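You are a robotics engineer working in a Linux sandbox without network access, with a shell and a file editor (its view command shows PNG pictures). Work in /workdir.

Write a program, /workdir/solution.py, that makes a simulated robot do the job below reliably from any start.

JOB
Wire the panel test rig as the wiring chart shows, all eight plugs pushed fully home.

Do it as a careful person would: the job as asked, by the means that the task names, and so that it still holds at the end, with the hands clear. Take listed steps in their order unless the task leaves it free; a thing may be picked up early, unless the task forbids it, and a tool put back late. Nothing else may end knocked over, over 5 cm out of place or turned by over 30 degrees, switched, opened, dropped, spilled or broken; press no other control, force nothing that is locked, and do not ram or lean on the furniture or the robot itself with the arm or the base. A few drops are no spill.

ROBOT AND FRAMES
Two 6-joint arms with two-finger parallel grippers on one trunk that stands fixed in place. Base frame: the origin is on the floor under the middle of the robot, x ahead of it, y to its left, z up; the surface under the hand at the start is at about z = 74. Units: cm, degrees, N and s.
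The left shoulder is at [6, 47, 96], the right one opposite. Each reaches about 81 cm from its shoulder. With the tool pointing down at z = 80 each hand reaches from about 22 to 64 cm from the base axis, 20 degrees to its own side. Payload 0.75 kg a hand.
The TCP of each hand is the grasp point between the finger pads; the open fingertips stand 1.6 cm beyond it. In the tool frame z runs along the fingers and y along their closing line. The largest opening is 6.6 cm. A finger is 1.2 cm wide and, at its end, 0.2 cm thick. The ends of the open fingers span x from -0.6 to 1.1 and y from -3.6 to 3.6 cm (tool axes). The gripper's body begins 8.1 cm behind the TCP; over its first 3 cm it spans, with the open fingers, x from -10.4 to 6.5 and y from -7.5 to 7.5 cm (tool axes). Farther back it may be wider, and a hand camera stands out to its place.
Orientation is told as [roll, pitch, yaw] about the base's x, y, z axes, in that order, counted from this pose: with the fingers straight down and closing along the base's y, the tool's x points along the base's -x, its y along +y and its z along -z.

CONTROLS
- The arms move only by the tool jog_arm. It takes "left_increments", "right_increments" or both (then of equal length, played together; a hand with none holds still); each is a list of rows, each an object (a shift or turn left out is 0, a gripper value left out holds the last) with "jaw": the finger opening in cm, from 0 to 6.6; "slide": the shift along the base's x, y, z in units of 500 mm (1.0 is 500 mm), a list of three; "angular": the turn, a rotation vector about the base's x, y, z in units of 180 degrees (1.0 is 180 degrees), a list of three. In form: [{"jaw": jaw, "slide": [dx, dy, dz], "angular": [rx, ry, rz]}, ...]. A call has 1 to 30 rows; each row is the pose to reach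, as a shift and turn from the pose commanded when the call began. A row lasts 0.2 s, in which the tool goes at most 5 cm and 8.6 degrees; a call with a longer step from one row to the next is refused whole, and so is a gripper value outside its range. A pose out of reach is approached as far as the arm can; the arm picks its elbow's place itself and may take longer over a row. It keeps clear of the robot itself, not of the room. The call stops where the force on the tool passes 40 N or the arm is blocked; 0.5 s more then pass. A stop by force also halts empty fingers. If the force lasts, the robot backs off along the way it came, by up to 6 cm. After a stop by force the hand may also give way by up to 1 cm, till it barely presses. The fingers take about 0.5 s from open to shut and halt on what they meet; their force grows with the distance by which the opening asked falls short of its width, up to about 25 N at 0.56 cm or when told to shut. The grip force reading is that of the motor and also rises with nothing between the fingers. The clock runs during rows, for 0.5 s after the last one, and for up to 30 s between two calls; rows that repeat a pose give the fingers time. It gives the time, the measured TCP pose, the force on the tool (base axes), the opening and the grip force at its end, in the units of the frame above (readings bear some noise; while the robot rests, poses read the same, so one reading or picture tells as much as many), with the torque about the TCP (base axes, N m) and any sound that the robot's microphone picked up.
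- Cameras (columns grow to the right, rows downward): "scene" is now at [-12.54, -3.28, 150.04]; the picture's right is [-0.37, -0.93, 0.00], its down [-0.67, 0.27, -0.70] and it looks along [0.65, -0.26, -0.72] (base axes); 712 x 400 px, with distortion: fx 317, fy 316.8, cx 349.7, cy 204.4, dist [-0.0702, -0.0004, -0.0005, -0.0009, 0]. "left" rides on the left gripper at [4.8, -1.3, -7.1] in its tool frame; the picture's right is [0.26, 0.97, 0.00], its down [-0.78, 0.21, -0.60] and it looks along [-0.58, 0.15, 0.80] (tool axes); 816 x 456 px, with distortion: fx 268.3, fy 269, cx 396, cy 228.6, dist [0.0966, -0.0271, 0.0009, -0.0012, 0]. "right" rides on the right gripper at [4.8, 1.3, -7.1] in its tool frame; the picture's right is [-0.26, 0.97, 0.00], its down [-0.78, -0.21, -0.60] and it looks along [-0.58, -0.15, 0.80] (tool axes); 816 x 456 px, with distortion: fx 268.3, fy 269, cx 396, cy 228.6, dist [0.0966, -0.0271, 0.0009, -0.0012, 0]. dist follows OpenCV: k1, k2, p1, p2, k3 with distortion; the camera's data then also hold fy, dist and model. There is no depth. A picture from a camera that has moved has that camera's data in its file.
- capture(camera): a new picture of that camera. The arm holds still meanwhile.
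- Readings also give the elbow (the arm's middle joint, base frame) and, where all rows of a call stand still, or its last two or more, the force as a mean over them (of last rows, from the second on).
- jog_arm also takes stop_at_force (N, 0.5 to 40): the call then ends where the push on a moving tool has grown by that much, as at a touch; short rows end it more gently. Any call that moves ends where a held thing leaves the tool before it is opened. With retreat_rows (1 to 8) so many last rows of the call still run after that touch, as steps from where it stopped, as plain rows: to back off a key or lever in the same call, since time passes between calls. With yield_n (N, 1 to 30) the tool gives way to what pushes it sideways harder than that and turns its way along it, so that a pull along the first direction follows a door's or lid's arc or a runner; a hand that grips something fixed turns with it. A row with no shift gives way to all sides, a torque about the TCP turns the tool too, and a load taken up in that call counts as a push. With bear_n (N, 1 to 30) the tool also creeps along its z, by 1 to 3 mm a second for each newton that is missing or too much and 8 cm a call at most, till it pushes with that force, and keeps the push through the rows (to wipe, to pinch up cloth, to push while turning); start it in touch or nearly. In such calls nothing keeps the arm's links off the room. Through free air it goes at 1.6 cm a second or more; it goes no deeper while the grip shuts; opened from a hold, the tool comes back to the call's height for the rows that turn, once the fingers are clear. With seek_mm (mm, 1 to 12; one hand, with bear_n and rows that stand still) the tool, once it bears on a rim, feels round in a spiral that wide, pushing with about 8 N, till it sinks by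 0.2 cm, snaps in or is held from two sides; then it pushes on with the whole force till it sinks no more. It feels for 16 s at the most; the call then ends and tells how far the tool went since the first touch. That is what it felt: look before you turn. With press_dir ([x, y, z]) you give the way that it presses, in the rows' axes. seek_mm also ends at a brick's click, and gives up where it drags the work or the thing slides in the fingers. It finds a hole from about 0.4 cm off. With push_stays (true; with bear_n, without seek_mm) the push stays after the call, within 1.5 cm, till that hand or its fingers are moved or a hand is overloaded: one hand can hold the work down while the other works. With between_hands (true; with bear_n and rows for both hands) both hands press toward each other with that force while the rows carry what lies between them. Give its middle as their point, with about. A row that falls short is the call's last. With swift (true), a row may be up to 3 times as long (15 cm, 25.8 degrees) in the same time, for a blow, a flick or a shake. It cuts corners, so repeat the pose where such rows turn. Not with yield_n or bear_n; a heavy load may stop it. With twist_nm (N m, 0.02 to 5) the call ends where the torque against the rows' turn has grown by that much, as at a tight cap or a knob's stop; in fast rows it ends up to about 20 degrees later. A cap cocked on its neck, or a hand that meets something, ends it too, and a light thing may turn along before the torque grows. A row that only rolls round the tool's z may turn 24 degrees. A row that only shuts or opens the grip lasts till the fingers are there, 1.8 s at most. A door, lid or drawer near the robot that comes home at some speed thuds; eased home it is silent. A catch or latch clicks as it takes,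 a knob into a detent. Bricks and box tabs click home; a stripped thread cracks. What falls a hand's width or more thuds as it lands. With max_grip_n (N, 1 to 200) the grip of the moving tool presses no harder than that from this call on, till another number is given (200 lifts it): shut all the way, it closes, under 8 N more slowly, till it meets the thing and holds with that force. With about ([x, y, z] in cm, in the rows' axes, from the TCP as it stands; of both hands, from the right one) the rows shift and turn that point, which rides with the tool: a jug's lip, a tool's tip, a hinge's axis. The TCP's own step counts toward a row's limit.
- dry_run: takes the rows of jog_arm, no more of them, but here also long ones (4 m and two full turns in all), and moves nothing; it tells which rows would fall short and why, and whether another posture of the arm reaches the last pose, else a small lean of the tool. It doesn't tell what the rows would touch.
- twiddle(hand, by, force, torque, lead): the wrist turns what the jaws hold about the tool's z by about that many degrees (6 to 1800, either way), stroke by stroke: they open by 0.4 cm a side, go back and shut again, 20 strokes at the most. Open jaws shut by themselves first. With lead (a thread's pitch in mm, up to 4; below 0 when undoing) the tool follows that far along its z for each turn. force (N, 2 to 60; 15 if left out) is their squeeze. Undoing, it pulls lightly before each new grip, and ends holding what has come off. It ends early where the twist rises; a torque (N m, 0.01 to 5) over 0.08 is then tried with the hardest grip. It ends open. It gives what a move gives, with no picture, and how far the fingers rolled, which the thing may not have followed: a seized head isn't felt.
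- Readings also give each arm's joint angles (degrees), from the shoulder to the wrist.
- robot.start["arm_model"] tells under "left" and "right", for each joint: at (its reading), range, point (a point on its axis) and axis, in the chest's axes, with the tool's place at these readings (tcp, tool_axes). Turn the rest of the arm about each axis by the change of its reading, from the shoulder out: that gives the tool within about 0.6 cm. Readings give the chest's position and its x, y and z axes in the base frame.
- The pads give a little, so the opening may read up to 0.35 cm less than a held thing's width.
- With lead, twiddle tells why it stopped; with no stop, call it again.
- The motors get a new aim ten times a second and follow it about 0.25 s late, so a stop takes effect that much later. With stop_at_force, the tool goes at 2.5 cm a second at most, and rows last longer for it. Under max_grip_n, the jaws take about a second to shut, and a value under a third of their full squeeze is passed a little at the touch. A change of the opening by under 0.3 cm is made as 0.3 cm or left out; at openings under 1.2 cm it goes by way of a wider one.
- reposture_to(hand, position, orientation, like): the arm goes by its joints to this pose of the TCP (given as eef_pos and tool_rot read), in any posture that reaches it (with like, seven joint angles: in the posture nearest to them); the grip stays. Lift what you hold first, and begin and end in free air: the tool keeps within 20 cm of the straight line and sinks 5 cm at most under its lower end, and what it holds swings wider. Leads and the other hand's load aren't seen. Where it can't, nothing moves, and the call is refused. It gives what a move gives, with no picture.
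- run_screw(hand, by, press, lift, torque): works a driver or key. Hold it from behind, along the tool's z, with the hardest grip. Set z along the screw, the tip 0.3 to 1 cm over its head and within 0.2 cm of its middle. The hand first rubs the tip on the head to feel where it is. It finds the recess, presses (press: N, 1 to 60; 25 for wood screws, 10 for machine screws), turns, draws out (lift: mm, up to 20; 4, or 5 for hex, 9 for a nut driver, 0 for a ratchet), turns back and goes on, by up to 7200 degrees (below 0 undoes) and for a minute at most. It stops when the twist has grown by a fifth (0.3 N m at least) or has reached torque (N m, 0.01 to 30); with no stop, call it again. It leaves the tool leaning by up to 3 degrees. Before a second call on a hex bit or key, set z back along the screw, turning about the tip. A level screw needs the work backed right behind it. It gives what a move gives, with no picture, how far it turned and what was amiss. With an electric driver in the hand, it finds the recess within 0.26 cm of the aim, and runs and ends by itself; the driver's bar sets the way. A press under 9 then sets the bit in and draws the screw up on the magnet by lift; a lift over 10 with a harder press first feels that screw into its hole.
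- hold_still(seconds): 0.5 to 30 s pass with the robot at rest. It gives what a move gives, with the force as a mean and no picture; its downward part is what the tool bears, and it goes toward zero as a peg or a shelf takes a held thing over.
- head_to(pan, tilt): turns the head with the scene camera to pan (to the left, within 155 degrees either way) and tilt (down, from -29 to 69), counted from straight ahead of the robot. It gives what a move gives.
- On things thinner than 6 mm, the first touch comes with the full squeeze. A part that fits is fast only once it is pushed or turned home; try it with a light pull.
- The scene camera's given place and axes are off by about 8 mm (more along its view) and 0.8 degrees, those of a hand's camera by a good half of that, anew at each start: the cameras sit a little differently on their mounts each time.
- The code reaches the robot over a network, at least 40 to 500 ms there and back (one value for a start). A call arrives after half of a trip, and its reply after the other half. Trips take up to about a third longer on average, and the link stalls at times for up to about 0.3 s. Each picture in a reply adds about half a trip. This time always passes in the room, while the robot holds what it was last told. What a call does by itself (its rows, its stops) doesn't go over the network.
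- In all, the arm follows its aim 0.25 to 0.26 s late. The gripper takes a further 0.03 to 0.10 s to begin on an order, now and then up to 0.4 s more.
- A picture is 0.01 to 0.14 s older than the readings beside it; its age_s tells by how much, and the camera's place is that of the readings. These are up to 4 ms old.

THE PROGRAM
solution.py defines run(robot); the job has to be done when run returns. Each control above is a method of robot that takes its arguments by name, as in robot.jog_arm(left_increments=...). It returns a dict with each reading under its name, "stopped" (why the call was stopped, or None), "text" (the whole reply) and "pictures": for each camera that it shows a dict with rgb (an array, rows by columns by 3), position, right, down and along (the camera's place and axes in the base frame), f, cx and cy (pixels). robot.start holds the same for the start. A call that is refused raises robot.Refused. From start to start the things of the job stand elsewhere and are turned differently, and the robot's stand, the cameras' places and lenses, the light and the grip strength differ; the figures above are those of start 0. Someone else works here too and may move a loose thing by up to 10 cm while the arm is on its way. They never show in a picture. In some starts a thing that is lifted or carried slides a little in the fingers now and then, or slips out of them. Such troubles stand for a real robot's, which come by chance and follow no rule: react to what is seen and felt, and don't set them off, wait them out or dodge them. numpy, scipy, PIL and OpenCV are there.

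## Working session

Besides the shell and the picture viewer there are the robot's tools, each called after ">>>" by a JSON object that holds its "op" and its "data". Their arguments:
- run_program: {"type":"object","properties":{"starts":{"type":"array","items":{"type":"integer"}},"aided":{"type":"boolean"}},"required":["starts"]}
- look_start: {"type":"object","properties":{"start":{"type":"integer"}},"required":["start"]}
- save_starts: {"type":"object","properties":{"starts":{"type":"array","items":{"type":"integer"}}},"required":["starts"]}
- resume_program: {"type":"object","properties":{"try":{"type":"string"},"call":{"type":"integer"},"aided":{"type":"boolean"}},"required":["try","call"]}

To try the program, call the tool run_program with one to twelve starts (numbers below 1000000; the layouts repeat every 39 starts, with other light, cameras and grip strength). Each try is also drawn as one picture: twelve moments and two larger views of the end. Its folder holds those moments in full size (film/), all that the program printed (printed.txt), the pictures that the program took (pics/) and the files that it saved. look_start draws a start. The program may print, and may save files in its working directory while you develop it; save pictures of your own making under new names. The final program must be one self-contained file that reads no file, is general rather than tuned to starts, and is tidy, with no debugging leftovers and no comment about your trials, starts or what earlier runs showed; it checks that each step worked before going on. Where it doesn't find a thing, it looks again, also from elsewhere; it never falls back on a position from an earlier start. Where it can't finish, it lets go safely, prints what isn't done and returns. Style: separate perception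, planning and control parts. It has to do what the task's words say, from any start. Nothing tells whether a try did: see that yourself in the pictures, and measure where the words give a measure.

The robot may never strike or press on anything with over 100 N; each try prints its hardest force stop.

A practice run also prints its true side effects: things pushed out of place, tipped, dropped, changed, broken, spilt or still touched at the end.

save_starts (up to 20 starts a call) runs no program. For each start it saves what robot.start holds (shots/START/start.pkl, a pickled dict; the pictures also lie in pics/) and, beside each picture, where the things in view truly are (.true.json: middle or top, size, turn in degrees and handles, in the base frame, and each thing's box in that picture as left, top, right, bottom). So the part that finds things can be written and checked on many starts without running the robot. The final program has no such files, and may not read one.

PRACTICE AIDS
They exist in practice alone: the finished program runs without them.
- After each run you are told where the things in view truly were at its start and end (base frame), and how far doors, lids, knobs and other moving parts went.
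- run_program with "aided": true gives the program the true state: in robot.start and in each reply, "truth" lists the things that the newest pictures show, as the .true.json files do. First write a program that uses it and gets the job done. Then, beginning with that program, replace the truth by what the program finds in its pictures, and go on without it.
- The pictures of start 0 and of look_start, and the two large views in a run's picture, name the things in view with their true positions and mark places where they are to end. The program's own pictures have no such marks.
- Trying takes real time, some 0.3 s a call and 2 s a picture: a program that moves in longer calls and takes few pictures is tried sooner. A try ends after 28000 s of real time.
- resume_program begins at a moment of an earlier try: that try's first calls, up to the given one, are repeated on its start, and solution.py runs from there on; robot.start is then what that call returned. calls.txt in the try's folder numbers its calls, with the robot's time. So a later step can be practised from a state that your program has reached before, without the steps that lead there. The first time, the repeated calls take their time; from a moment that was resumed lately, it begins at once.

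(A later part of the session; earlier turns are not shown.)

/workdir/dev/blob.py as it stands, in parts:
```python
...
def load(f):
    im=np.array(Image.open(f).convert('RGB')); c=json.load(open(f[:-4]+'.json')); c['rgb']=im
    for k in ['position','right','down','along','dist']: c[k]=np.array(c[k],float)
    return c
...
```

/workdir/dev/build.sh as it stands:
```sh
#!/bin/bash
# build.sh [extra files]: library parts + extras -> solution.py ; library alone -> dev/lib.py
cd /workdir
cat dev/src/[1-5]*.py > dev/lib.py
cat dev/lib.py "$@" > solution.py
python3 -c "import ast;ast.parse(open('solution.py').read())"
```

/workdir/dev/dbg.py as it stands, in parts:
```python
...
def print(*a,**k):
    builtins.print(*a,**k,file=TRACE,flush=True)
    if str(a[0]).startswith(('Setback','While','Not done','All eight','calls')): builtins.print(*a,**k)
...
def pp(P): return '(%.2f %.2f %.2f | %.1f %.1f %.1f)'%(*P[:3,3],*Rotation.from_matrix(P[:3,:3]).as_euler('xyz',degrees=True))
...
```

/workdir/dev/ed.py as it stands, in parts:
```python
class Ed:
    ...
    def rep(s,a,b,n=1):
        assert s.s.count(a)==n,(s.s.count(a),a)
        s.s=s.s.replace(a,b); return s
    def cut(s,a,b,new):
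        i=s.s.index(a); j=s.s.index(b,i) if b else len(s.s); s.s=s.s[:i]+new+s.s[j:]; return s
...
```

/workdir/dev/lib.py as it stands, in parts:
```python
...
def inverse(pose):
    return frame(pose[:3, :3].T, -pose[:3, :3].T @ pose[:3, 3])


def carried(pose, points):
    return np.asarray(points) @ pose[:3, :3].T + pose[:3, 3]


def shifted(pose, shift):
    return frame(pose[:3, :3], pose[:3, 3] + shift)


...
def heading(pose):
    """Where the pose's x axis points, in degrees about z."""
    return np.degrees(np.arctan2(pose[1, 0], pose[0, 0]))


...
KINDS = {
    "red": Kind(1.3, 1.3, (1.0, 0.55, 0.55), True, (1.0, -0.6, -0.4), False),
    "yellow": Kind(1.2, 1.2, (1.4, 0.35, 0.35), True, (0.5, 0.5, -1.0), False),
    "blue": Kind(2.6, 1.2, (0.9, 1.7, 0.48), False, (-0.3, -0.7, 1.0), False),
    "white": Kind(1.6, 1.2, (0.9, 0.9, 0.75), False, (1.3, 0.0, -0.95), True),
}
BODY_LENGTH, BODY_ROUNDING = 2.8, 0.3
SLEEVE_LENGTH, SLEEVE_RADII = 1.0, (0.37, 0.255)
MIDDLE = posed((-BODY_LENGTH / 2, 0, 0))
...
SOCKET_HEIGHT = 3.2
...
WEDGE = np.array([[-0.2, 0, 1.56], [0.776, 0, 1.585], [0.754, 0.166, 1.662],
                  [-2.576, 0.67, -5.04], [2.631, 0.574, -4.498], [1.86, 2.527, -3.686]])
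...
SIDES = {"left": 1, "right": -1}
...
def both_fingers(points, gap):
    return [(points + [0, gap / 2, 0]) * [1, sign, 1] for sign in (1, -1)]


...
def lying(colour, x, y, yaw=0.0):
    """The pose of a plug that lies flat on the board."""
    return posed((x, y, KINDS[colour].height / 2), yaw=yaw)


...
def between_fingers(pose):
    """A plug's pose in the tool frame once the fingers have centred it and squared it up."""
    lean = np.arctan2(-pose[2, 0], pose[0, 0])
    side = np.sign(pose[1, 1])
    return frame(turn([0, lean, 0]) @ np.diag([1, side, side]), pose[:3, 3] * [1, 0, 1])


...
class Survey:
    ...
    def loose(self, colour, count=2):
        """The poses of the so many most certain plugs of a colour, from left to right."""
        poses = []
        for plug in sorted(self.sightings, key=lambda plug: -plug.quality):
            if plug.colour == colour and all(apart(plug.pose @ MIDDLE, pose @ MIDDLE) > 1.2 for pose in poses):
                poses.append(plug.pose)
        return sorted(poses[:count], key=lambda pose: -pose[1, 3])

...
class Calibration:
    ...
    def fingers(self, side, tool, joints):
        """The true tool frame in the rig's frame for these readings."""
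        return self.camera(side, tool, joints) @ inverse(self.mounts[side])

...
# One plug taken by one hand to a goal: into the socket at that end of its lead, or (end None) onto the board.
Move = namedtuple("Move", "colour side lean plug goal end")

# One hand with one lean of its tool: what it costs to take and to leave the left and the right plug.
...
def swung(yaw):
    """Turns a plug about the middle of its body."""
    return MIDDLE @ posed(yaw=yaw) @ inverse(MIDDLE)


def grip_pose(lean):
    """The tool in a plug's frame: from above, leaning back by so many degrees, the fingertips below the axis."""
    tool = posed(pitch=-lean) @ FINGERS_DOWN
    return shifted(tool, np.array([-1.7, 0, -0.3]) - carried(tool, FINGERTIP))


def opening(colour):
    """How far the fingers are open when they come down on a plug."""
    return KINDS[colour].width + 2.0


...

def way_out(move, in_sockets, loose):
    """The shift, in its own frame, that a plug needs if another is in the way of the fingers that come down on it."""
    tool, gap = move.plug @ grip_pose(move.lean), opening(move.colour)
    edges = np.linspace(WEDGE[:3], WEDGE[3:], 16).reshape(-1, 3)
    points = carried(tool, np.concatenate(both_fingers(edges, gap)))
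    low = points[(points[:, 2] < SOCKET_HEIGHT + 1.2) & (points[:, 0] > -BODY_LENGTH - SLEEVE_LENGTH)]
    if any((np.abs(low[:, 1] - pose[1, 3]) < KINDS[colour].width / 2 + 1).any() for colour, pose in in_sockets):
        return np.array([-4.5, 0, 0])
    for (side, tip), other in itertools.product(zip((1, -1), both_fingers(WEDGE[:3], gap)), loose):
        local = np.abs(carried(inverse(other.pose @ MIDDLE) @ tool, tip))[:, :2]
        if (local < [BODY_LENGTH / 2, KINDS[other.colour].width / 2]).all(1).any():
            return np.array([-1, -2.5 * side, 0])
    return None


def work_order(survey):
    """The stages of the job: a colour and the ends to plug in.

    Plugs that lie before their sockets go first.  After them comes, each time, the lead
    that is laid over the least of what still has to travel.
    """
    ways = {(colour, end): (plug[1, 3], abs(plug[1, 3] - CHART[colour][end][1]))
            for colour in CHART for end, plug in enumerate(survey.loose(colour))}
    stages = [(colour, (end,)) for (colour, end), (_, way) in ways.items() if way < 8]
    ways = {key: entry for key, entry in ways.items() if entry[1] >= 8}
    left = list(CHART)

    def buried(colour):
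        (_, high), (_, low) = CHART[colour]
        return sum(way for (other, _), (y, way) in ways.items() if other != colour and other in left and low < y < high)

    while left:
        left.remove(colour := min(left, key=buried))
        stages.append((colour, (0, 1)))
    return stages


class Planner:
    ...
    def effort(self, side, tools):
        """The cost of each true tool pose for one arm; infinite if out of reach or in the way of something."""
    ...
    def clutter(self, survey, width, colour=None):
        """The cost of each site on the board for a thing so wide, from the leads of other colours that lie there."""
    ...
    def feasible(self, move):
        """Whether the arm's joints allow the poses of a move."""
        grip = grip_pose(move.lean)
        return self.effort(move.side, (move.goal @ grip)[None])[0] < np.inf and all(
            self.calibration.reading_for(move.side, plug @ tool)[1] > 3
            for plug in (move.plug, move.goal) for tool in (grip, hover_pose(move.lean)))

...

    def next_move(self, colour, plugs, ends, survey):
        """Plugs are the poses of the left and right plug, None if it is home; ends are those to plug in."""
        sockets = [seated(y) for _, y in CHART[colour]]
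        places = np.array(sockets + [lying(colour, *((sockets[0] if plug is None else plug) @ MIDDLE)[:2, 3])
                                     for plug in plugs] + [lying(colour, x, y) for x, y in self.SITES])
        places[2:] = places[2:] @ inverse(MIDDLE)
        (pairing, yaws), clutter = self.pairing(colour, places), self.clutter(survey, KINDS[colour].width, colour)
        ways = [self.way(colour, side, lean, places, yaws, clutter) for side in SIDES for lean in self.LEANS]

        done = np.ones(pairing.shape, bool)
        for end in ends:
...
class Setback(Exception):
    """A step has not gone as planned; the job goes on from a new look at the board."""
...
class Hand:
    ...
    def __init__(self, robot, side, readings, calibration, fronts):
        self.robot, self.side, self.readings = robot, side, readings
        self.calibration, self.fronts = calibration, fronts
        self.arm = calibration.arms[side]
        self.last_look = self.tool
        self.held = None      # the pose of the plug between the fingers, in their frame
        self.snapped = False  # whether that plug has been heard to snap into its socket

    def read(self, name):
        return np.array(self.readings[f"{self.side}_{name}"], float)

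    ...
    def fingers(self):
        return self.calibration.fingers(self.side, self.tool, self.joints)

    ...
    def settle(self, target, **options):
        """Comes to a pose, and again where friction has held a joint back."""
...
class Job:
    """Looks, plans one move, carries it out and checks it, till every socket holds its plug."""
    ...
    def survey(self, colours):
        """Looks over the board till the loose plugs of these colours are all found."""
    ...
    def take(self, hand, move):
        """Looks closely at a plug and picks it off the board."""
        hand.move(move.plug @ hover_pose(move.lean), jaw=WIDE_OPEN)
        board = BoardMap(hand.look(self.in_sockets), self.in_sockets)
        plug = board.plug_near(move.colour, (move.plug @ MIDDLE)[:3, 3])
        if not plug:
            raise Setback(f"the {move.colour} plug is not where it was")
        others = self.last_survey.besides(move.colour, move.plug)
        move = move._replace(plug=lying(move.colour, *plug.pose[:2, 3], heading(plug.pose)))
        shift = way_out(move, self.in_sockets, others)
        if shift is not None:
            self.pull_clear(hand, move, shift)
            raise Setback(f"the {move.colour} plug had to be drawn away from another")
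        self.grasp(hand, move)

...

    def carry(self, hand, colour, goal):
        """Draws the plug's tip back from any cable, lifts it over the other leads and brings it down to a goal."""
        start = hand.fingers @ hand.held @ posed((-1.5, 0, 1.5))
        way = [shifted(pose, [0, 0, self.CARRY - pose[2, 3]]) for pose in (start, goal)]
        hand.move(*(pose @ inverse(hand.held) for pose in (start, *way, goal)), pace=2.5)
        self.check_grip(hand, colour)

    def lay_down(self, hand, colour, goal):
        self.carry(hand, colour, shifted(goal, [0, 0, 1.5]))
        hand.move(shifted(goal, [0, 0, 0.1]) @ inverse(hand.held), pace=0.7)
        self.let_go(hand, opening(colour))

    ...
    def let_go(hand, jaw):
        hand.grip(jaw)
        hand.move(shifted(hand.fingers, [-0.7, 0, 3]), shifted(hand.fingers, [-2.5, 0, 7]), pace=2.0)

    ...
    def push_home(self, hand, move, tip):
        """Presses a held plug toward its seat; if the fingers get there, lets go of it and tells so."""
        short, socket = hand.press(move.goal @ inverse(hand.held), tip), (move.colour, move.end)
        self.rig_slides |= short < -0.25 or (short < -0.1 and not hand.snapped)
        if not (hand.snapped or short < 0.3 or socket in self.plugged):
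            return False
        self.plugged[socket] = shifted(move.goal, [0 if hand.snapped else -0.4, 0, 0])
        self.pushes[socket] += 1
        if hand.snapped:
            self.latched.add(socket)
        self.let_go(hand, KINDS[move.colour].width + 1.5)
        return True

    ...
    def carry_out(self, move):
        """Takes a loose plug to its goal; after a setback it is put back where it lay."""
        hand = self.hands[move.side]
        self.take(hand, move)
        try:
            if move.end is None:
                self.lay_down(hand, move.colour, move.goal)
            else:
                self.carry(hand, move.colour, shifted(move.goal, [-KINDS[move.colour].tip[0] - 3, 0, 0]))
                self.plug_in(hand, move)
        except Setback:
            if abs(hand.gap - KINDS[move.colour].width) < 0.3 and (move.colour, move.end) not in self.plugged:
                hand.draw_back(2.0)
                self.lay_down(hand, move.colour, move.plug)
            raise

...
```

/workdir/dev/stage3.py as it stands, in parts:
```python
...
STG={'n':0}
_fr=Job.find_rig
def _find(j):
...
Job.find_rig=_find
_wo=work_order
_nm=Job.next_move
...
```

```bash
cd /workdir && dev/brief.sh 036 | sed -E 's/<pic[0-9]+ like[^>]*>//g' | cut -c1-260; grep -B8 -A3 -m1 "cannot be reached" runs/036_start162/trace.txt | cut -c1-260
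```

```text
== 036_start162

  FLIP0 [ 15.9  -4.6   0.  147.   53.6   7.  -63. ]
  FLIP1 [  16.8   11.8    0.   143.7  149.2    8.7 -157. ]
  FLIP1 [  17.6   15.1    0.   143.2  157.4   12.1 -164.9]
  FLIP2 [  19.2   14.5    0.   146.2  164.2   13.9 -170.3] True
     #16 ["right hand out of reach, approached as far as the arm can: row 5 (row 5: the arm can't take that pose from this posture; short by 0.5 cm and 0.0 degrees)"]
  FLIP3 [43.8  6.   0.  84.2 -2.  85.  34. ] (-20.12 2.18 30.21 | -179.4 5.7 -171.8)
 rR(-7,4,0)![ok 5st 18N -0.04*] bR/30(-7,22,-1)>(-15,10)
  STAGED (-6.21 10.97 0.60 | 0.0 0.0 0.5)
 bL/30(-7,31,24)>(-12,18) bR(-6,11,-1)>(-13,-9)
  Setback: the blue plug had to be drawn away from another.
 bR(-7,9,-3)>(-13,-9) bR(-12,19,38)![ok 6st 23N 0.03*] bR(-13,-9,-35)!<held 3deg 0.26 -0.07>[MISS 5st 21N -0.83][ok 8st 31N 0.30]<insp -0.18 q0.88><insp -0.16 q0.88>{B}[ok 4st 16N 0.09*] rR/0(-12,-21,-158)>(-10,15)<hover 0.83> NOMOVE
  Setback: the red lead cannot be reached.
<insp -0.13 q1.00> NOMOVE
  Setback: the red lead cannot be reached.
<insp -0.14 q1.00>{B}[ok 6st 20N 0.03] NOMOVE
  Setback: the red lead cannot be reached.
 NOMOVE
  Setback: the red lead cannot be reached.
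 NOMOVE
  Setback: the red lead cannot be reached.
 NOMOVE
  Setback: the red lead cannot be reached.
 NOMOVE
  Setback: the red lead cannot be reached.
 NOMOVE
  Setback: the red lead cannot be reached.
  Not done: red plug in supply OUT, yellow plug in keypad OUT, yellow plug in tester KEYS, white plug in tester LAMP, white plug in panel LAMP.
  calls 364 MB 183 pics 89 cpu 48 time 688.8

== 036_start21

  FLIP0 [ 15.7  -5.    0.  146.8  56.4   7.8 -65.7]
  FLIP1 [  17.1   11.8    0.   143.8  150.     8.5 -157.2]
  FLIP1 [  17.7   15.4    0.   142.6  155.2   11.4 -163.4]
  FLIP2 [  18.9   14.4    0.   145.7  162.4   13.2 -168.8] True
     #16 ["right hand out of reach, approached as far as the arm can: row 5 (row 5: the arm can't take that pose from this posture; short by 1.3 cm and 0.0 degrees)"]
  FLIP3 [ 57.3  -7.3   0.  100.9  -5.8  83.   49. ] (-20.03 -17.58 29.69 | -178.3 5.6 -171.7)
 rL(-6,4,0)![ok 6st 23N 0.03*] bL(-6,32,1)>(-5,28)
  STAGED (-7.25 15.71 0.60 | 0.0 0.0 -10.1)
 bL(-6,32,2)>(-8,23) bL(-7,16,-15)>(-8,2)
  Setback: something is in the left hand's way.
     #82 ["left hand out of reach, approached as far as the arm can: row 1 (row 1: the arm can't take that pose from this posture; short by 0.0 cm and 4.0 degrees)"]
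 bL(-7,16,-14)>(-5,3)
  Setback: the blue plug had to be drawn away from another.
 bL/30(-7,19,-3)>(-10,0) bL/0(-7,23,20)>(-13,10) bR(-10,1,-13)>(-8,-9) bR(-12,10,24)![ok 7st 24N 0.00*] bR(-7,-9,-6)![ok 6st 21N 0.03*] rL(-6,13,-8)![ok 6st 19N 0.06*]
  Not done: yellow plug in keypad OUT, yellow plug in tester KEYS, white plug in tester LAMP, white plug in panel LAMP.
  calls 239 MB 177 pics 52 cpu 32 time 413.7

== 036_start37

  FLIP0 [ 17.2  -4.1   0.  146.8  54.6   9.8 -64. ]
  FLIP1 [  17.1   11.8    0.   143.1  146.2    7.8 -153.6]
  FLIP1 [  17.5   15.     0.   142.9  157.1   11.9 -164.4]
  FLIP2 [  19.1   13.9    0.   146.1  163.9   13.6 -169.7] True
  FLIP3 [47.6  0.1  0.  91.2 -6.1 86.7 39.7] (-20.10 -13.21 30.21 | -179.3 6.0 -171.8)
 rR(-6,4,-0)![ok 6st 17N -0.04*] bL(-6,23,-0)>(-13,9)
  STAGED (-7.30 15.71 0.60 | 0.0 0.0 -8.4)
 bL(-6,32,1)>(-8,23) bL(-7,15,-15)>(-15,1)
  Setback: the blue plug had to be drawn away from another.
 bL/30(-7,19,0)>(-8,3) bL(-7,23,19)>(-13,10) bR(-8,3,2)>(-8,-9) bR(-12,11,27)![MISS 9st 33N -0.20]<insp -0.20 q1.00><insp -0.18 q1.00>{B}[ok 5st 15N 0.12*] bR(-7,-9,-6)!{B}[ok 6st 18N 0.04*] rL(-6,13,-5)!{B}[ok 8st 34N 0.12*]
  Not done: yellow plug in keypad OUT, yellow plug in tester KEYS, white plug in tester LAMP, white plug in panel LAMP.
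  calls 264 MB 176 pics 53 cpu 30 time 514.9

== 036_start7

  FLIP0 [ 16.9  -5.1   0.  147.   51.2   9.3 -62.5]
  FLIP1 [  17.4   12.3    0.   143.5  152.4    8.6 -159.5]
  FLIP1 [  17.5   15.1    0.   142.7  154.3   11.3 -161.8]
  FLIP2 [  18.9   14.3    0.   145.8  162.4   13.2 -168.9] True
  FLIP3 [ 62.4  -9.7   0.  102.4  -8.   84.7  53.4] (-20.04 -4.18 30.33 | -179.4 6.4 -171.7)
 rR(-6,4,0)![ok 6st 19N 0.02*] bL(-6,22,-0)>(-13,9)
  STAGED (-6.44 11.14 0.60 | 0.0 0.0 -14.3)
 bL(-6,32,15)>(-10,18) bR(-7,11,1)>(-10,-10)
  Setback: the blue plug had to be drawn away from another.
 bR/0(-8,8,-1)>(-13,-9) bR(-10,18,36)![ok 6st 19N 0.04*] bR(-12,-9,-35)!<held 6deg -0.03 -0.12>[ok 6st 20N 0.08*] rR/0(-7,-21,-146)>(-10,18)
  Setback: the rig is not where it was.
 rR/0(-7,-21,-146)>(-8,16)
  Setback: the rig is not where it was.
 rR/0(-7,-21,-146)>(-5,15)
  Setback: the rig is not where it was.
 rR/0(-7,-21,-147)>(-13,19)
  Setback: the rig is not where it was.
 rR/0(-7,-21,-146)>(-10,18)<hover 0.52>
  Setback: the red plug had to be drawn away from another.
<insp -0.19 q1.00><insp -0.20 q1.00>{B}[ok 5st 19N 0.01] rR/0(-7,-21,-94)>(-8,16)<hover 0.69> rL(-10,8,-47)!{B}[ok 7st 20N 0.06*]<insp -0.16 q1.00><insp -0.14 q1.00>{B}[ok 6st 18N -0.06]
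  Not done: yellow plug in keypad OUT, yellow plug in tester KEYS, white plug in tester LAMP, white plug in panel LAMP.
  calls 426 MB 189 pics 102 cpu 71 time 953.5

MOVE red right lean 0 (-12.07 -20.68 0.65 | 0.0 -0.0 -158.0) -> (-10.17 14.68 0.65 | 0.0 0.0 28.9) end None
   #203 pic43 r like 0.000 ink 0.0 [0. 0. 0. 0. 0. 0.] NOT LOCATED
   hover (-12.21 -20.71 0.65 | -0.2 0.1 -137.9) q0.83 TRUE (-11.05 -19.80 1.10|218 68) (-1.45 8.90 3.20|2 91)
   #208 took gap 1.18 held [ 0.    0.36  0.   -0.08  0.    0.1 ]
   #215 pic44 l like 0.960 ink 0.4 [-0.    0.04  0.   -0.03 -0.01 -0.  ] 
   #216 pic45 r like 0.957 ink 10.0 [ 0.09 -0.07 -0.    0.02  0.01 -0.01] 
#216 t=395 pic45 survey r(-18.1,12.2,-147,q0.9) r(-14.3,2.4,-101,q0.5) w(-6.5,-4.7,-4,q0.7) r(-18.0,12.3,-145,q1.0) y(-6.6,-31.5,-0,q1.0) y(-6.6,-22.5,-1,q1.0) w(-6.5,-13.5,2,q0.7) w(-6.5,-4.5,-1,q1.0)
MOVE None
Setback: the red lead cannot be reached.
   #222 pic46 r like 0.973 ink 12.2 [-0.05 -0.06  0.1  -0.03 -0.05 -0.05] 
   inspect red (-0.13 8.98 3.19 | -1.8 -0.1 2.2) q1.00 TRUE (-16.85 13.10 0.80|214 90) (-1.45 8.90 3.20|2 91)
   #224 pic47 r like 0.966 ink 13.3 [-0.05  0.02 -0.05 -0.02 -0.01 -0.03] 
```

```bash
cd /workdir && python3 - <<'P'
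import pickle,glob
for d in sorted(glob.glob('runs/036*')+glob.glob('runs/032*')):
    log=pickle.load(open(d+'/log.pkl','rb'))
    for i,(n,kw,o) in enumerate(log):
        for s in ('left','right'):
            r=kw.get(s+'_increments')
            if r and len(r)==2 and r[0].get('jaw')==0 and o[s+'_finger_gap']<1.0: print(d,i,[log[i+k][2].get(s+'_finger_gap') for k in (-1,0,1)])
P
grep -n -E "pic[0-9]+ survey|MOVE|Setback" runs/036_start7/trace.txt | cut -c1-200 | sed -n 5,20p; cat dev/sheet.py
```

```text
runs/032_start11 103 [1.84, 0.53, 0.53]
runs/032_start22 102 [1.82, 0.53, 0.53]
runs/032_start27 101 [1.75, 0.55, 0.55]
runs/032_start7 102 [1.76, 0.55, 0.55]
runs/036_start162 79 [1.76, 0.51, 0.51]
runs/036_start21 98 [1.82, 0.55, 0.55]
runs/036_start37 80 [1.8, 0.51, 0.51]
runs/036_start7 81 [1.78, 0.55, 0.55]
runs/036_start7 294 [1.81, 0.25, 0.25]
31:MOVE blue left lean 20 (-6.45 22.45 0.60 | 0.0 0.0 -0.4) -> (-12.64 9.39 0.60 | 0.0 0.0 -25.6) end None
38:#61 t=124 pic16 survey r(-6.4,13.2,-9,q1.0) b(-6.4,10.4,-27,q0.8) b(-6.3,31.6,15,q0.9) b(-9.2,11.0,-179,q0.6) w(-6.4,-4.5,1,q1.0) r(-6.4,13.6,-3,q0.9) y(-6.5,-31.5,-1,q1.0) y(-6.5,-22.5,-1,q1.0) b(
39:MOVE blue left lean 20 (-6.33 31.56 0.60 | -0.0 0.0 15.2) -> (-10.02 18.24 0.60 | 0.0 0.0 9.9) end None
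45:#74 t=152 pic19 survey r(-6.4,13.3,-8,q1.0) b(-6.6,10.9,1,q0.8) b(-9.6,18.0,2,q0.8) w(-6.4,-4.5,1,q1.0) r(-6.4,13.7,-4,q0.8) y(-6.5,-31.5,-0,q1.0) y(-6.5,-22.6,-1,q1.0) b(-6.5,11.0,1,q0.9) b(-9.7,1
46:MOVE blue right lean 20 (-6.54 10.99 0.60 | -0.0 0.1 1.4) -> (-10.14 -9.62 0.60 | 0.0 0.0 -26.1) end None
49:Setback: the blue plug had to be drawn away from another.
54:#94 t=192 pic23 survey r(-6.4,13.4,-8,q0.9) b(-7.7,8.3,-1,q0.8) b(-9.7,18.0,1,q0.9) b(-14.4,7.1,-175,q0.6) w(-6.4,-4.5,1,q1.0) r(-6.4,13.7,-3,q0.9) y(-6.5,-31.5,-1,q1.0) y(-6.5,-22.5,-1,q1.0) b(-9.
55:MOVE blue right lean 0 (-7.70 8.34 0.60 | 0.1 0.0 -0.7) -> (-12.65 -8.64 0.60 | 0.0 0.0 -27.0) end None
61:#108 t=222 pic26 survey r(-14.7,6.4,70,q1.0) r(-14.8,5.8,70,q0.7) b(-12.3,-8.8,-32,q0.8) b(-9.8,18.1,36,q0.9) w(-6.5,-4.4,1,q0.8) r(-14.7,6.3,69,q1.0) r(-7.2,0.3,69,q0.5) y(-6.5,-31.5,-1,q1.0) y(-6
62:MOVE blue right lean 20 (-9.82 18.11 0.60 | 0.1 0.0 35.9) -> (0.00 -1.80 3.20 | 0.0 0.0 0.0) end 0
75:#135 t=272 pic31 survey r(-14.7,6.4,70,q0.9) r(-14.8,5.9,70,q0.7) b(-12.3,-8.8,-31,q0.7) w(-6.5,-4.5,1,q0.8) r(-14.7,6.4,70,q1.0) y(-6.5,-31.5,-1,q1.0) y(-6.5,-22.5,-1,q1.0) b(-12.4,-8.6,-35,q0.9) 
76:MOVE blue right lean 20 (-12.38 -8.62 0.60 | 0.0 0.0 -34.6) -> (0.00 -18.00 3.20 | 0.0 0.0 0.0) end 1
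89:#162 t=322 pic36 survey w(-6.4,-4.6,-1,q0.9) r(-6.8,-21.4,-146,q0.9) r(-3.2,-1.5,-76,q0.5) y(-6.5,-31.5,-1,q1.0) y(-6.5,-22.7,-1,q1.0) w(-6.5,-4.5,0,q1.0) w(-6.5,-13.5,0,q1.0)
90:MOVE red right lean 0 (-6.81 -21.43 0.65 | 0.0 -0.0 -146.1) -> (-10.15 17.62 0.65 | 0.0 0.0 26.4) end None
93:Setback: the rig is not where it was.
107:#193 t=402 pic46 survey w(-6.4,-4.7,-0,q0.9) r(-6.8,-21.4,-146,q0.9) y(-6.5,-31.5,-0,q1.0) y(-6.6,-22.6,-1,q1.0) w(-6.5,-4.5,0,q1.0) w(-6.5,-13.5,-0,q1.0)
import sys,glob,os
from PIL import Image, ImageDraw
d=glob.glob('runs/'+sys.argv[1]+'*')[0]
files=[f for f in sorted(glob.glob(f'{d}/pics/*.png'),key=lambda f:int(f.split('/')[-1].split('_')[0])) if '/000_' not in f]
ns=[int(a) for a in sys.argv[2:]]
h=320
W=Image.new('RGB',(816*2,h*((len(ns)+1)//2)))
for i,n in enumerate(ns):
    im=Image.open(files[n-1]).convert('RGB').crop((0,0,816,h)); ImageDraw.Draw(im).text((4,4),f'pic{n} '+os.path.basename(files[n-1]),fill=(255,255,0))
    W.paste(im,((i%2)*816,(i//2)*h))
W.save('dev/sheet.png')
```

```bash
cd /workdir && python3 dev/sheet.py 036_start7 20 24 26 27 36 37
```

```text
(no output)
```

View /workdir/dev/sheet.png

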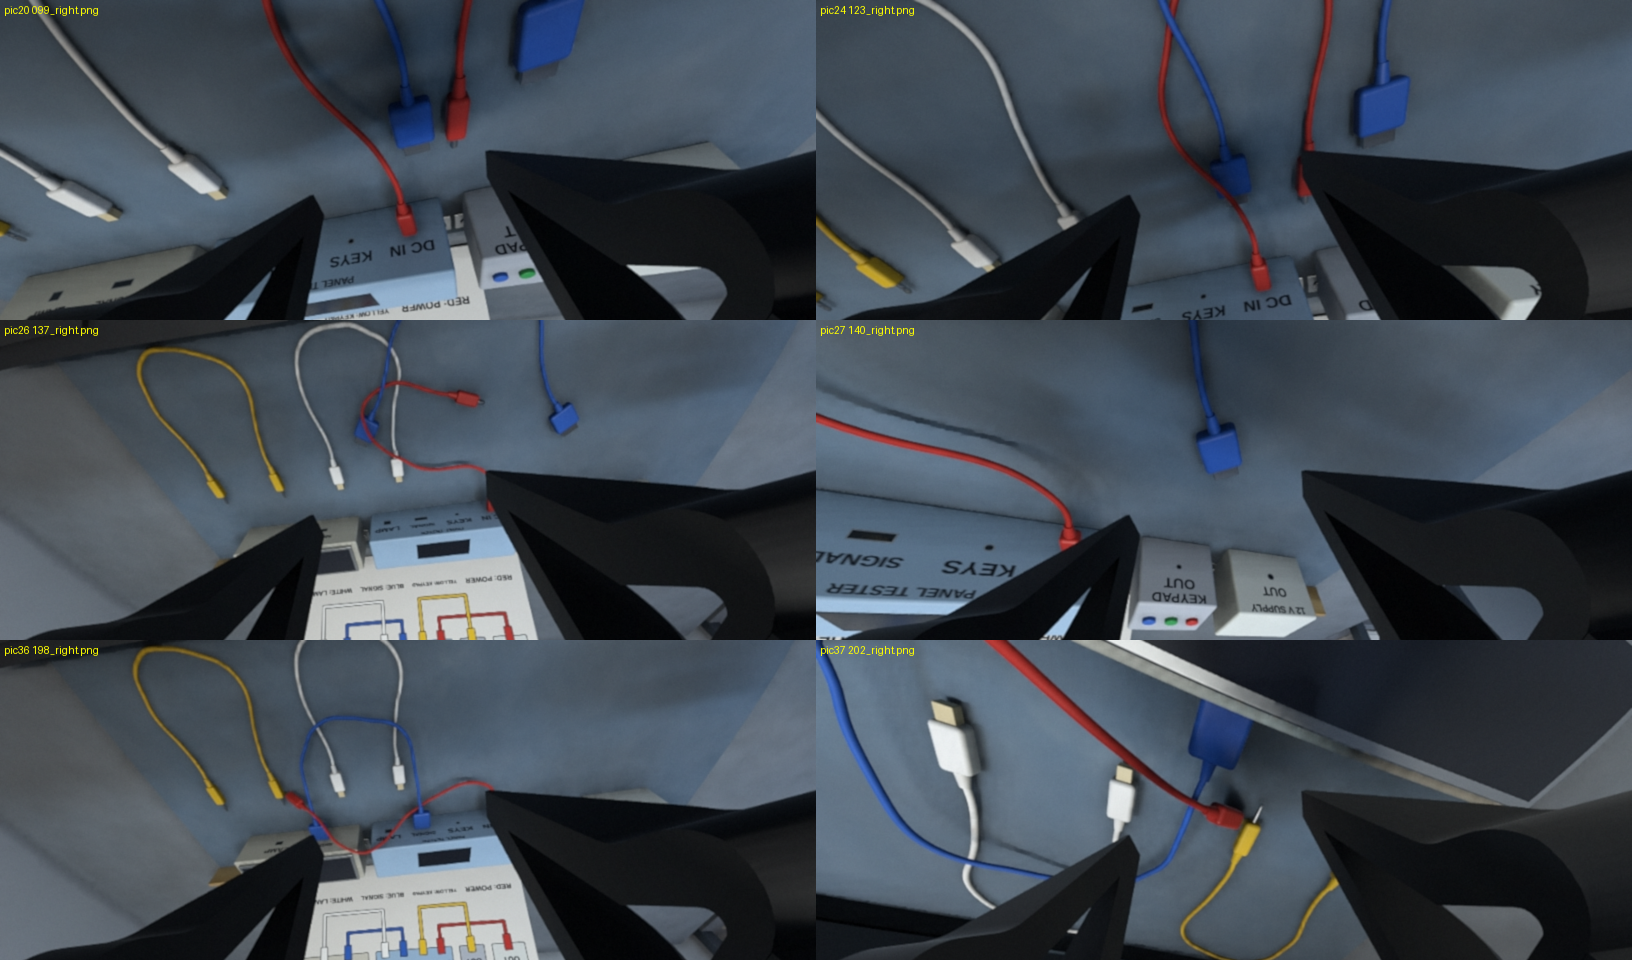

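```bash
cd /workdir/dev && python3 - <<'P'
from ed import Ed
with Ed('src/45_plan.py') as e:
    e.rep('''Move = namedtuple("Move", "colour side lean plug goal end")
''','''# For a plug that is taken the wrong way round, both poses are turned by 180 degrees.
Move = namedtuple("Move", "colour side lean plug goal end turned", defaults=(0,))
''')
    e.cut('def way_out(','def work_order(','''def crowded(move, in_sockets, loose):
    """Whether the fingers that come down on a plug would brush one in a socket, or land on a loose one."""
    tool, gap = move.plug @ grip_pose(move.lean), opening(move.colour)
    edges = np.linspace(WEDGE[:3], WEDGE[3:], 16).reshape(-1, 3)
    points, tips = (carried(tool, np.concatenate(both_fingers(part, gap))) for part in (edges, WEDGE[:3]))
    low = points[(points[:, 2] < SOCKET_HEIGHT + 1.2) & (points[:, 0] > -BODY_LENGTH - SLEEVE_LENGTH)]
    brushed = [np.abs(low[:, 1] - pose[1, 3]) < KINDS[colour].width / 2 + 1 for colour, pose in in_sockets]
    hit = [(2 * np.abs(carried(inverse(pose @ MIDDLE), tips)[:, :2]) < [BODY_LENGTH, KINDS[colour].width]).all(1)
           for colour, pose, _ in loose]
    return any(map(np.any, brushed + hit))


''')
    e.rep('''        return self.effort(move.side, (move.goal @ grip)[None])[0] < np.inf and all(
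''','''        return self.effort(move.side, np.array([move.plug, move.goal]) @ grip).max() < np.inf and all(
''')
    e.rep('''    def next_move(self, colour, plugs, ends, survey):
        """Plugs are the poses of the left and right plug, None if it is home; ends are those to plug in."""
''','''    def refuge(self, move, survey):
        """The nearest pose on the board in which the plug of a move lies clear of everything else."""
        places = np.array([lying(move.colour, x, y, heading(move.plug)) for x, y in self.SITES]) @ inverse(MIDDLE)
        costs = self.clutter(survey, KINDS[move.colour].width) + self.effort(move.side, places @ grip_pose(move.lean))
        return places[np.argmin(costs + 0.2 * np.linalg.norm((places - move.plug)[:, :2, 3], axis=1))]

    def turning_moves(self, colour, plug):
        """Ways to turn a plug toward the boxes if it points away from them."""
        x, y = (plug @ MIDDLE)[:2, 3]
        for yaw, side in itertools.product((45, 65, 85), SIDES) if abs(heading(plug)) > 100 else ():
            goal = lying(colour, min(x, -9), y, np.copysign(yaw, heading(plug))) @ inverse(MIDDLE)
            yield Move(colour, side, 0, plug @ swung(180), goal @ swung(180), None, 180)

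    def next_move(self, colour, plugs, ends, survey):
        """Plugs are the poses of the left and right plug, None if it is home; ends are those to plug in."""
        for move in (move for plug in plugs if plug is not None for move in self.turning_moves(colour, plug)):
            if self.feasible(move):
                return move
''')
with Ed('src/50_hand.py') as e:
    e.rep('''        self.snapped = False  #''','''        self.width = None     # of that plug, where they hold it
        self.snapped = False  #''')
with Ed('src/55_job.py') as e:
    e.cut('''        move = move._replace(plug=lying(''','''    def carry(''','''        move = move._replace(plug=lying(move.colour, *plug.pose[:2, 3], heading(plug.pose)) @ swung(move.turned))
        if crowded(move, self.in_sockets, others) and not move.turned:
            self.set_aside(hand, move)
            raise Setback(f"the {move.colour} plug had to be moved away from another")
        self.grasp(hand, move)

    def pinch(self, hand, move, grip, width, jaw):
        """Comes straight down on a part of a plug that is so wide, and shuts the fingers."""
        for height, pace in ((2.0, 2.0), (0.6, 1.0)):
            hand.move(shifted(move.plug @ grip, [0, 0, height]), jaw=jaw, pace=pace)
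        hand.settle(move.plug @ grip, pace=0.6)
        hand.grip(0)
        hand.held, hand.width = between_fingers(inverse(hand.fingers) @ move.plug), width
        self.check_grip(hand, move.colour)

    def grasp(self, hand, move):
        self.pinch(hand, move, grip_pose(move.lean), KINDS[move.colour].width, opening(move.colour))

    def set_aside(self, hand, move):
        """Takes a plug by its cable sleeve, draws it back and lays it where there is room."""
        grip = shifted(grip_pose(move.lean), [-2, 0, -0.1])
        hand.move(move.plug @ shifted(grip, [0, 0, 7]), jaw=1.8)
        self.pinch(hand, move, grip, sum(SLEEVE_RADII), 1.8)
        hand.move(move.plug @ shifted(grip, [-3, 0, 0.3]), pace=1.0)
        self.lay_down(hand, move.colour, self.planner.refuge(move, self.last_survey))

    @staticmethod
    def check_grip(hand, colour):
        if not -0.3 < hand.gap - hand.width < 0.1:
            raise Setback(f"the fingers do not hold the {colour} plug")

''')
    e.rep('self.let_go(hand, opening(colour))','self.let_go(hand, hand.width + 2.0)')
    e.rep('self.let_go(hand, KINDS[move.colour].width + 1.5)','self.let_go(hand, hand.width + 1.5)')
    e.rep('abs(hand.gap - KINDS[move.colour].width) < 0.3','abs(hand.gap - hand.width) < 0.3')
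P
grep -n -A8 "def between_fingers" src/32_plugs.py
python3 - <<'P'
s=open('/workdir/dev/stage3.py').read()
a=s.index('_fr=Job.find_rig'); b=s.index('_wo=work_order')
open('/workdir/dev/stage3.py','w').write(s[:a]+s[b:])
P
cat > stage4.py <<'P'


# staged: lay plugs down pointing away from the boxes
STG={}
_nm=Job.next_move
def work_order(s): return [('red',(1,)),('white',(0,)),('red',(0,1)),('white',(0,1))]
def _next(j,colour,ends):
    if len(ends)==2 and colour not in STG:
        STG[colour]=1; p=j.survey([colour]).loose(colour,1)[0]; sg=1 if colour=='red' else -1
        for yaw in (165,150,135,120):
            for side in SIDES:
                m=Move(colour,side,0,p,lying(colour,-17,p[1,3]+3*sg,sg*yaw),None)
                if j.planner.feasible(m): print('STAGED',side,pp(m.goal)); return m
    return _nm(j,colour,ends)
Job.next_move=_next
P
cd .. && dev/build.sh dev/dbg.py dev/stage3.py && awk 'length>120' dev/lib.py
```

```text
9:def between_fingers(pose):
10-    """A plug's pose in the tool frame once the fingers have centred it and squared it up."""
11-    lean = np.arctan2(-pose[2, 0], pose[0, 0])
12-    side = np.sign(pose[1, 1])
13-    return frame(turn([0, lean, 0]) @ np.diag([1, side, side]), pose[:3, 3] * [1, 0, 1])
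14-
15-
16-def plug_outline(view, camera, parts):
17-    """Points on the silhouette of a plug's parts for a camera in its frame, with their pixels and normals."""
```

>>> {"op": "run_program", "data": {"starts": [162,7,21,37], "aided": true}}

```text
start 162: the program ran to its end; ended at 348 s after 190 calls; force stops 0; side effects: none; picture: runs/037_start162/film.png
truly, at the start (base frame, cm): blue signal lead middle [38.3, 5.2, 75.3]; blue plug middle [48.5, 9.5, 75.6], turned -91.0 degrees; blue plug middle [48.4, 0.5, 75.6], turned -91.0 degrees; red power lead middle [38.0, -12.9, 75.3]; red plug middle [48.3, -8.5, 75.6], turned -91.0 degrees; red plug middle [48.2, -17.5, 75.6], turned -91.0 degrees; white lamp lead middle [37.8, -30.8, 75.3]; white plug middle [48.0, -26.5, 75.6], turned -91.0 degrees; white plug middle [47.9, -35.5, 75.6], turned -91.0 degrees; yellow keypad lead middle [37.5, -48.8, 75.3]; yellow plug middle [48.0, -44.5, 75.6], turned -91.0 degrees; yellow plug middle [47.9, -53.5, 75.6], turned -91.0 degrees; panel test rig middle [47.0, -22.0, 78.3], turned -91.0 degrees
truly, at the end (base frame, cm): blue signal lead middle [44.9, -31.9, 76.7]; blue plug middle [54.8, -23.9, 78.2], turned -90.0 degrees; blue plug middle [54.6, -40.1, 78.3], turned -92.0 degrees; red power lead middle [45.5, -3.7, 76.5]; red plug middle [55.1, 5.4, 78.2], turned -91.0 degrees; red plug middle [54.9, -13.1, 78.2], turned -91.0 degrees; white lamp lead middle [38.0, -30.9, 75.3]; white plug middle [48.2, -26.5, 75.6], turned -91.0 degrees; white plug middle [48.1, -35.5, 75.6], turned -91.0 degrees; yellow keypad lead middle [37.8, -48.9, 75.3]; yellow plug middle [48.3, -44.5, 75.6], turned -91.0 degrees; yellow plug middle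 [48.2, -53.5, 75.6], turned -91.0 degrees; panel test rig middle [47.2, -22.0, 78.3], turned -91.0 degrees
Setback: the blue plug had to be moved away from another.
Not done: yellow plug in keypad OUT, yellow plug in tester KEYS, white plug in tester LAMP, white plug in panel LAMP.
calls 190 MB 172 pics 42 cpu 26 time 347.4

start 7: the program ran to its end; ended at 409 s after 202 calls; force stops 0; side effects: none; picture: runs/037_start7/film.png
truly, at the start (base frame, cm): blue signal lead middle [24.9, 11.0, 75.3]; blue plug middle [35.1, 15.4, 75.6], turned -91.0 degrees; blue plug middle [35.0, 6.4, 75.6], turned -91.0 degrees; red power lead middle [24.7, -7.0, 75.3]; red plug middle [34.9, -2.6, 75.6], turned -91.0 degrees; red plug middle [34.8, -11.6, 75.6], turned -91.0 degrees; white lamp lead middle [24.5, -25.0, 75.3]; white plug middle [34.7, -20.6, 75.6], turned -91.0 degrees; white plug middle [34.6, -29.6, 75.6], turned -91.0 degrees; yellow keypad lead middle [24.2, -43.0, 75.3]; yellow plug middle [34.7, -38.6, 75.6], turned -91.0 degrees; yellow plug middle [34.6, -47.6, 75.6], turned -91.0 degrees; panel test rig middle [33.7, -16.1, 78.3], turned -91.0 degrees; wiring chart middle [62.7, -22.2, 87.3], turned -92.0 degrees
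truly, at the end (base frame, cm): blue signal lead middle [31.4, -25.9, 76.6]; blue plug middle [41.2, -18.0, 78.2], turned -90.0 degrees; blue plug middle [41.0, -34.1, 78.3], turned -91.0 degrees; red power lead middle [32.0, 2.1, 76.4]; red plug middle [41.6, 11.3, 78.2], turned -90.0 degrees; red plug middle [41.4, -7.2, 78.2], turned -91.0 degrees; white lamp lead middle [24.5, -25.0, 75.3]; white plug middle [34.7, -20.6, 75.6], turned -91.0 degrees; white plug middle [34.6, -29.6, 75.6], turned -91.0 degrees; yellow keypad lead middle [24.3, -43.0, 75.3]; yellow plug middle [34.8, -38.6, 75.6], turned -91.0 degrees; yellow plug middle [34.6, -47.6, 75.6], turned -90.0 degrees; panel test rig middle [33.7, -16.1, 78.3], turned -91.0 degrees
Setback: the blue plug had to be moved away from another.
Not done: yellow plug in keypad OUT, yellow plug in tester KEYS, white plug in tester LAMP, white plug in panel LAMP.
calls 202 MB 183 pics 45 cpu 29 time 408.9

start 21: the program ran to its end; ended at 371 s after 215 calls; force stops 0; side effects: none; picture: runs/037_start21/film.png
truly, at the start (base frame, cm): blue signal lead middle [27.5, 24.2, 75.3]; blue plug middle [37.6, 28.7, 75.6], turned -90.0 degrees; blue plug middle [37.7, 19.7, 75.6], turned -90.0 degrees; red power lead middle [27.5, 6.2, 75.3]; red plug middle [37.7, 10.7, 75.6], turned -90.0 degrees; red plug middle [37.7, 1.7, 75.6], turned -90.0 degrees; white lamp lead middle [27.6, -11.8, 75.3]; white plug middle [37.7, -7.3, 75.6], turned -90.0 degrees; white plug middle [37.8, -16.3, 75.6], turned -90.0 degrees; yellow keypad lead middle [27.6, -29.8, 75.3]; yellow plug middle [38.0, -25.3, 75.6], turned -90.0 degrees; yellow plug middle [38.1, -34.3, 75.6], turned -90.0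 degrees; panel test rig middle [36.7, -2.8, 78.3], turned -90.0 degrees; wiring chart middle [65.9, 2.2, 87.3], turned -90.0 degrees
truly, at the end (base frame, cm): blue signal lead middle [34.5, -12.6, 76.6]; blue plug middle [44.2, -4.6, 78.2], turned -89.0 degrees; blue plug middle [44.3, -20.7, 78.2], turned -90.0 degrees; red power lead middle [34.7, 15.4, 76.4]; red plug middle [44.2, 24.8, 78.2], turned -90.0 degrees; red plug middle [44.2, 6.3, 78.2], turned -90.0 degrees; white lamp lead middle [27.6, -11.8, 75.3]; white plug middle [37.7, -7.2, 75.6], turned -90.0 degrees; white plug middle [37.8, -16.3, 75.6], turned -90.0 degrees; yellow keypad lead middle [27.6, -29.8, 75.3]; yellow plug middle [38.0, -25.3, 75.6], turned -90.0 degrees; yellow plug middle [38.1, -34.3, 75.6], turned -90.0 degrees; panel test rig middle [36.7, -2.8, 78.3], turned -90.0 degrees
Setback: the blue plug had to be moved away from another.
Not done: yellow plug in keypad OUT, yellow plug in tester KEYS, white plug in tester LAMP, white plug in panel LAMP.
calls 215 MB 177 pics 48 cpu 32 time 371.4

start 37: the program ran to its end; ended at 418 s after 218 calls; force stops 0; side effects: none; picture: runs/037_start37/film.png
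truly, at the start (base frame, cm): blue signal lead middle [33.7, 19.5, 75.3]; blue plug middle [43.8, 24.0, 75.6], turned -90.0 degrees; blue plug middle [43.8, 15.0, 75.6], turned -90.0 degrees; red power lead middle [33.7, 1.5, 75.3]; red plug middle [43.9, 6.0, 75.6], turned -90.0 degrees; red plug middle [43.9, -3.0, 75.6], turned -90.0 degrees; white lamp lead middle [33.7, -16.5, 75.3]; white plug middle [43.8, -12.0, 75.6], turned -90.0 degrees; white plug middle [43.8, -21.0, 75.6], turned -90.0 degrees; yellow keypad lead middle [33.7, -34.5, 75.3]; yellow plug middle [44.1, -30.0, 75.6], turned -90.0 degrees; yellow plug middle [44.1, -39.0, 75.6], turned -90.0 degrees; panel test rig middle [42.8, -7.5, 78.3], turned -90.0 degrees; wiring chart middle [74.1, 1.4, 87.3], turned -79.0 degrees
truly, at the end (base frame, cm): blue signal lead middle [40.6, -17.4, 76.6]; blue plug middle [50.4, -9.3, 78.2], turned -90.0 degrees; blue plug middle [50.3, -25.5, 78.3], turned -91.0 degrees; red power lead middle [40.9, 10.8, 76.4]; red plug middle [50.4, 20.0, 78.2], turned -90.0 degrees; red plug middle [50.3, 1.5, 78.2], turned -90.0 degrees; white lamp lead middle [33.7, -16.5, 75.3]; white plug middle [43.9, -12.0, 75.6], turned -90.0 degrees; white plug middle [43.9, -21.0, 75.6], turned -90.0 degrees; yellow keypad lead middle [33.7, -34.5, 75.3]; yellow plug middle [44.1, -30.0, 75.6], turned -90.0 degrees; yellow plug middle [44.1, -39.0, 75.6], turned -90.0 degrees; panel test rig middle [42.8, -7.5, 78.3], turned -90.0 degrees
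Setback: the blue plug had to be moved away from another.
Not done: yellow plug in keypad OUT, yellow plug in tester KEYS, white plug in tester LAMP, white plug in panel LAMP.
calls 218 MB 173 pics 48 cpu 29 time 417.4
```

```bash
cd /workdir && dev/build.sh dev/dbg.py dev/stage4.py
```

```text
(no output)
```

>>> {"op": "run_program", "data": {"starts": [7,21,37], "aided": true}}

```text
start 7: the program ran to its end; ended at 422 s after 197 calls; force stops 0; side effects: none; picture: runs/038_start7/film.png
truly, at the start (base frame, cm): blue signal lead middle [24.9, 11.0, 75.3]; blue plug middle [35.1, 15.4, 75.6], turned -91.0 degrees; blue plug middle [35.0, 6.4, 75.6], turned -91.0 degrees; red power lead middle [24.7, -7.0, 75.3]; red plug middle [34.9, -2.6, 75.6], turned -91.0 degrees; red plug middle [34.8, -11.6, 75.6], turned -91.0 degrees; white lamp lead middle [24.5, -25.0, 75.3]; white plug middle [34.7, -20.6, 75.6], turned -91.0 degrees; white plug middle [34.6, -29.6, 75.6], turned -91.0 degrees; yellow keypad lead middle [24.2, -43.0, 75.3]; yellow plug middle [34.7, -38.6, 75.6], turned -91.0 degrees; yellow plug middle [34.6, -47.6, 75.6], turned -91.0 degrees; panel test rig middle [33.7, -16.1, 78.3], turned -91.0 degrees; wiring chart middle [62.7, -22.2, 87.3], turned -92.0 degrees
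truly, at the end (base frame, cm): blue signal lead middle [24.9, 11.0, 75.3]; blue plug middle [35.1, 15.4, 75.6], turned -91.0 degrees; blue plug middle [35.0, 6.4, 75.6], turned -90.0 degrees; red power lead middle [32.0, 2.5, 76.5]; red plug middle [41.6, 11.3, 78.2], turned -90.0 degrees; red plug middle [41.4, -7.2, 78.2], turned -91.0 degrees; white lamp lead middle [31.5, -32.2, 76.4]; white plug middle [41.2, -23.4, 78.2], turned -91.0 degrees; white plug middle [41.0, -41.2, 78.2], turned -91.0 degrees; yellow keypad lead middle [24.2, -43.0, 75.3]; yellow plug middle [34.7, -38.6, 75.6], turned -91.0 degrees; yellow plug middle [34.6, -47.6, 75.6], turned -91.0 degrees; panel test rig middle [33.7, -16.1, 78.3], turned -91.0 degrees
Not done: yellow plug in keypad OUT, yellow plug in tester KEYS, blue plug in tester SIGNAL, blue plug in panel SIGNAL.
calls 197 MB 181 pics 44 cpu 29 time 421.9

start 21: the program ran to its end; ended at 248 s after 144 calls; force stops 0; side effects: none; picture: runs/038_start21/film.png
truly, at the start (base frame, cm): blue signal lead middle [27.5, 24.2, 75.3]; blue plug middle [37.6, 28.7, 75.6], turned -90.0 degrees; blue plug middle [37.7, 19.7, 75.6], turned -90.0 degrees; red power lead middle [27.5, 6.2, 75.3]; red plug middle [37.7, 10.7, 75.6], turned -90.0 degrees; red plug middle [37.7, 1.7, 75.6], turned -90.0 degrees; white lamp lead middle [27.6, -11.8, 75.3]; white plug middle [37.7, -7.3, 75.6], turned -90.0 degrees; white plug middle [37.8, -16.3, 75.6], turned -90.0 degrees; yellow keypad lead middle [27.6, -29.8, 75.3]; yellow plug middle [38.0, -25.3, 75.6], turned -90.0 degrees; yellow plug middle [38.1, -34.3, 75.6], turned -90.0 degrees; panel test rig middle [36.7, -2.8, 78.3], turned -90.0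 degrees; wiring chart middle [65.9, 2.2, 87.3], turned -90.0 degrees
truly, at the end (base frame, cm): blue signal lead middle [27.5, 24.2, 75.3]; blue plug middle [37.6, 28.7, 75.6], turned -90.0 degrees; blue plug middle [37.7, 19.7, 75.6], turned -90.0 degrees; red power lead middle [34.7, 15.4, 76.5]; red plug middle [44.2, 24.8, 78.2], turned -89.0 degrees; red plug middle [44.2, 6.3, 78.2], turned -90.0 degrees; white lamp lead middle [34.7, -18.9, 76.4]; white plug middle [44.3, -9.9, 78.2], turned -90.0 degrees; white plug middle [44.3, -27.7, 78.2], turned -90.0 degrees; yellow keypad lead middle [27.6, -29.8, 75.3]; yellow plug middle [38.0, -25.3, 75.6], turned -90.0 degrees; yellow plug middle [38.1, -34.3, 75.6], turned -90.0 degrees; panel test rig middle [36.7, -2.8, 78.3], turned -90.0 degrees
Not done: yellow plug in keypad OUT, yellow plug in tester KEYS, blue plug in tester SIGNAL, blue plug in panel SIGNAL.
calls 144 MB 178 pics 34 cpu 23 time 248.3

start 37: the program ran to its end; ended at 314 s after 158 calls; force stops 0; side effects: none; picture: runs/038_start37/film.png
truly, at the start (base frame, cm): blue signal lead middle [33.7, 19.5, 75.3]; blue plug middle [43.8, 24.0, 75.6], turned -90.0 degrees; blue plug middle [43.8, 15.0, 75.6], turned -90.0 degrees; red power lead middle [33.7, 1.5, 75.3]; red plug middle [43.9, 6.0, 75.6], turned -90.0 degrees; red plug middle [43.9, -3.0, 75.6], turned -90.0 degrees; white lamp lead middle [33.7, -16.5, 75.3]; white plug middle [43.8, -12.0, 75.6], turned -90.0 degrees; white plug middle [43.8, -21.0, 75.6], turned -90.0 degrees; yellow keypad lead middle [33.7, -34.5, 75.3]; yellow plug middle [44.1, -30.0, 75.6], turned -90.0 degrees; yellow plug middle [44.1, -39.0, 75.6], turned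 -90.0 degrees; panel test rig middle [42.8, -7.5, 78.3], turned -90.0 degrees; wiring chart middle [74.1, 1.4, 87.3], turned -79.0 degrees
truly, at the end (base frame, cm): blue signal lead middle [33.7, 19.5, 75.3]; blue plug middle [43.9, 24.0, 75.6], turned -90.0 degrees; blue plug middle [43.9, 15.0, 75.6], turned -90.0 degrees; red power lead middle [40.9, 10.8, 76.5]; red plug middle [50.4, 20.0, 78.2], turned -89.0 degrees; red plug middle [50.4, 1.5, 78.2], turned -90.0 degrees; white lamp lead middle [40.8, -23.6, 76.5]; white plug middle [50.4, -14.7, 78.2], turned -90.0 degrees; white plug middle [50.4, -32.5, 78.3], turned -90.0 degrees; yellow keypad lead middle [33.7, -34.5, 75.3]; yellow plug middle [44.1, -30.0, 75.6], turned -90.0 degrees; yellow plug middle [44.1, -39.0, 75.6], turned -90.0 degrees; panel test rig middle [42.8, -7.5, 78.3], turned -90.0 degrees
Not done: yellow plug in keypad OUT, yellow plug in tester KEYS, blue plug in tester SIGNAL, blue plug in panel SIGNAL.
calls 158 MB 173 pics 35 cpu 22 time 313.6
```

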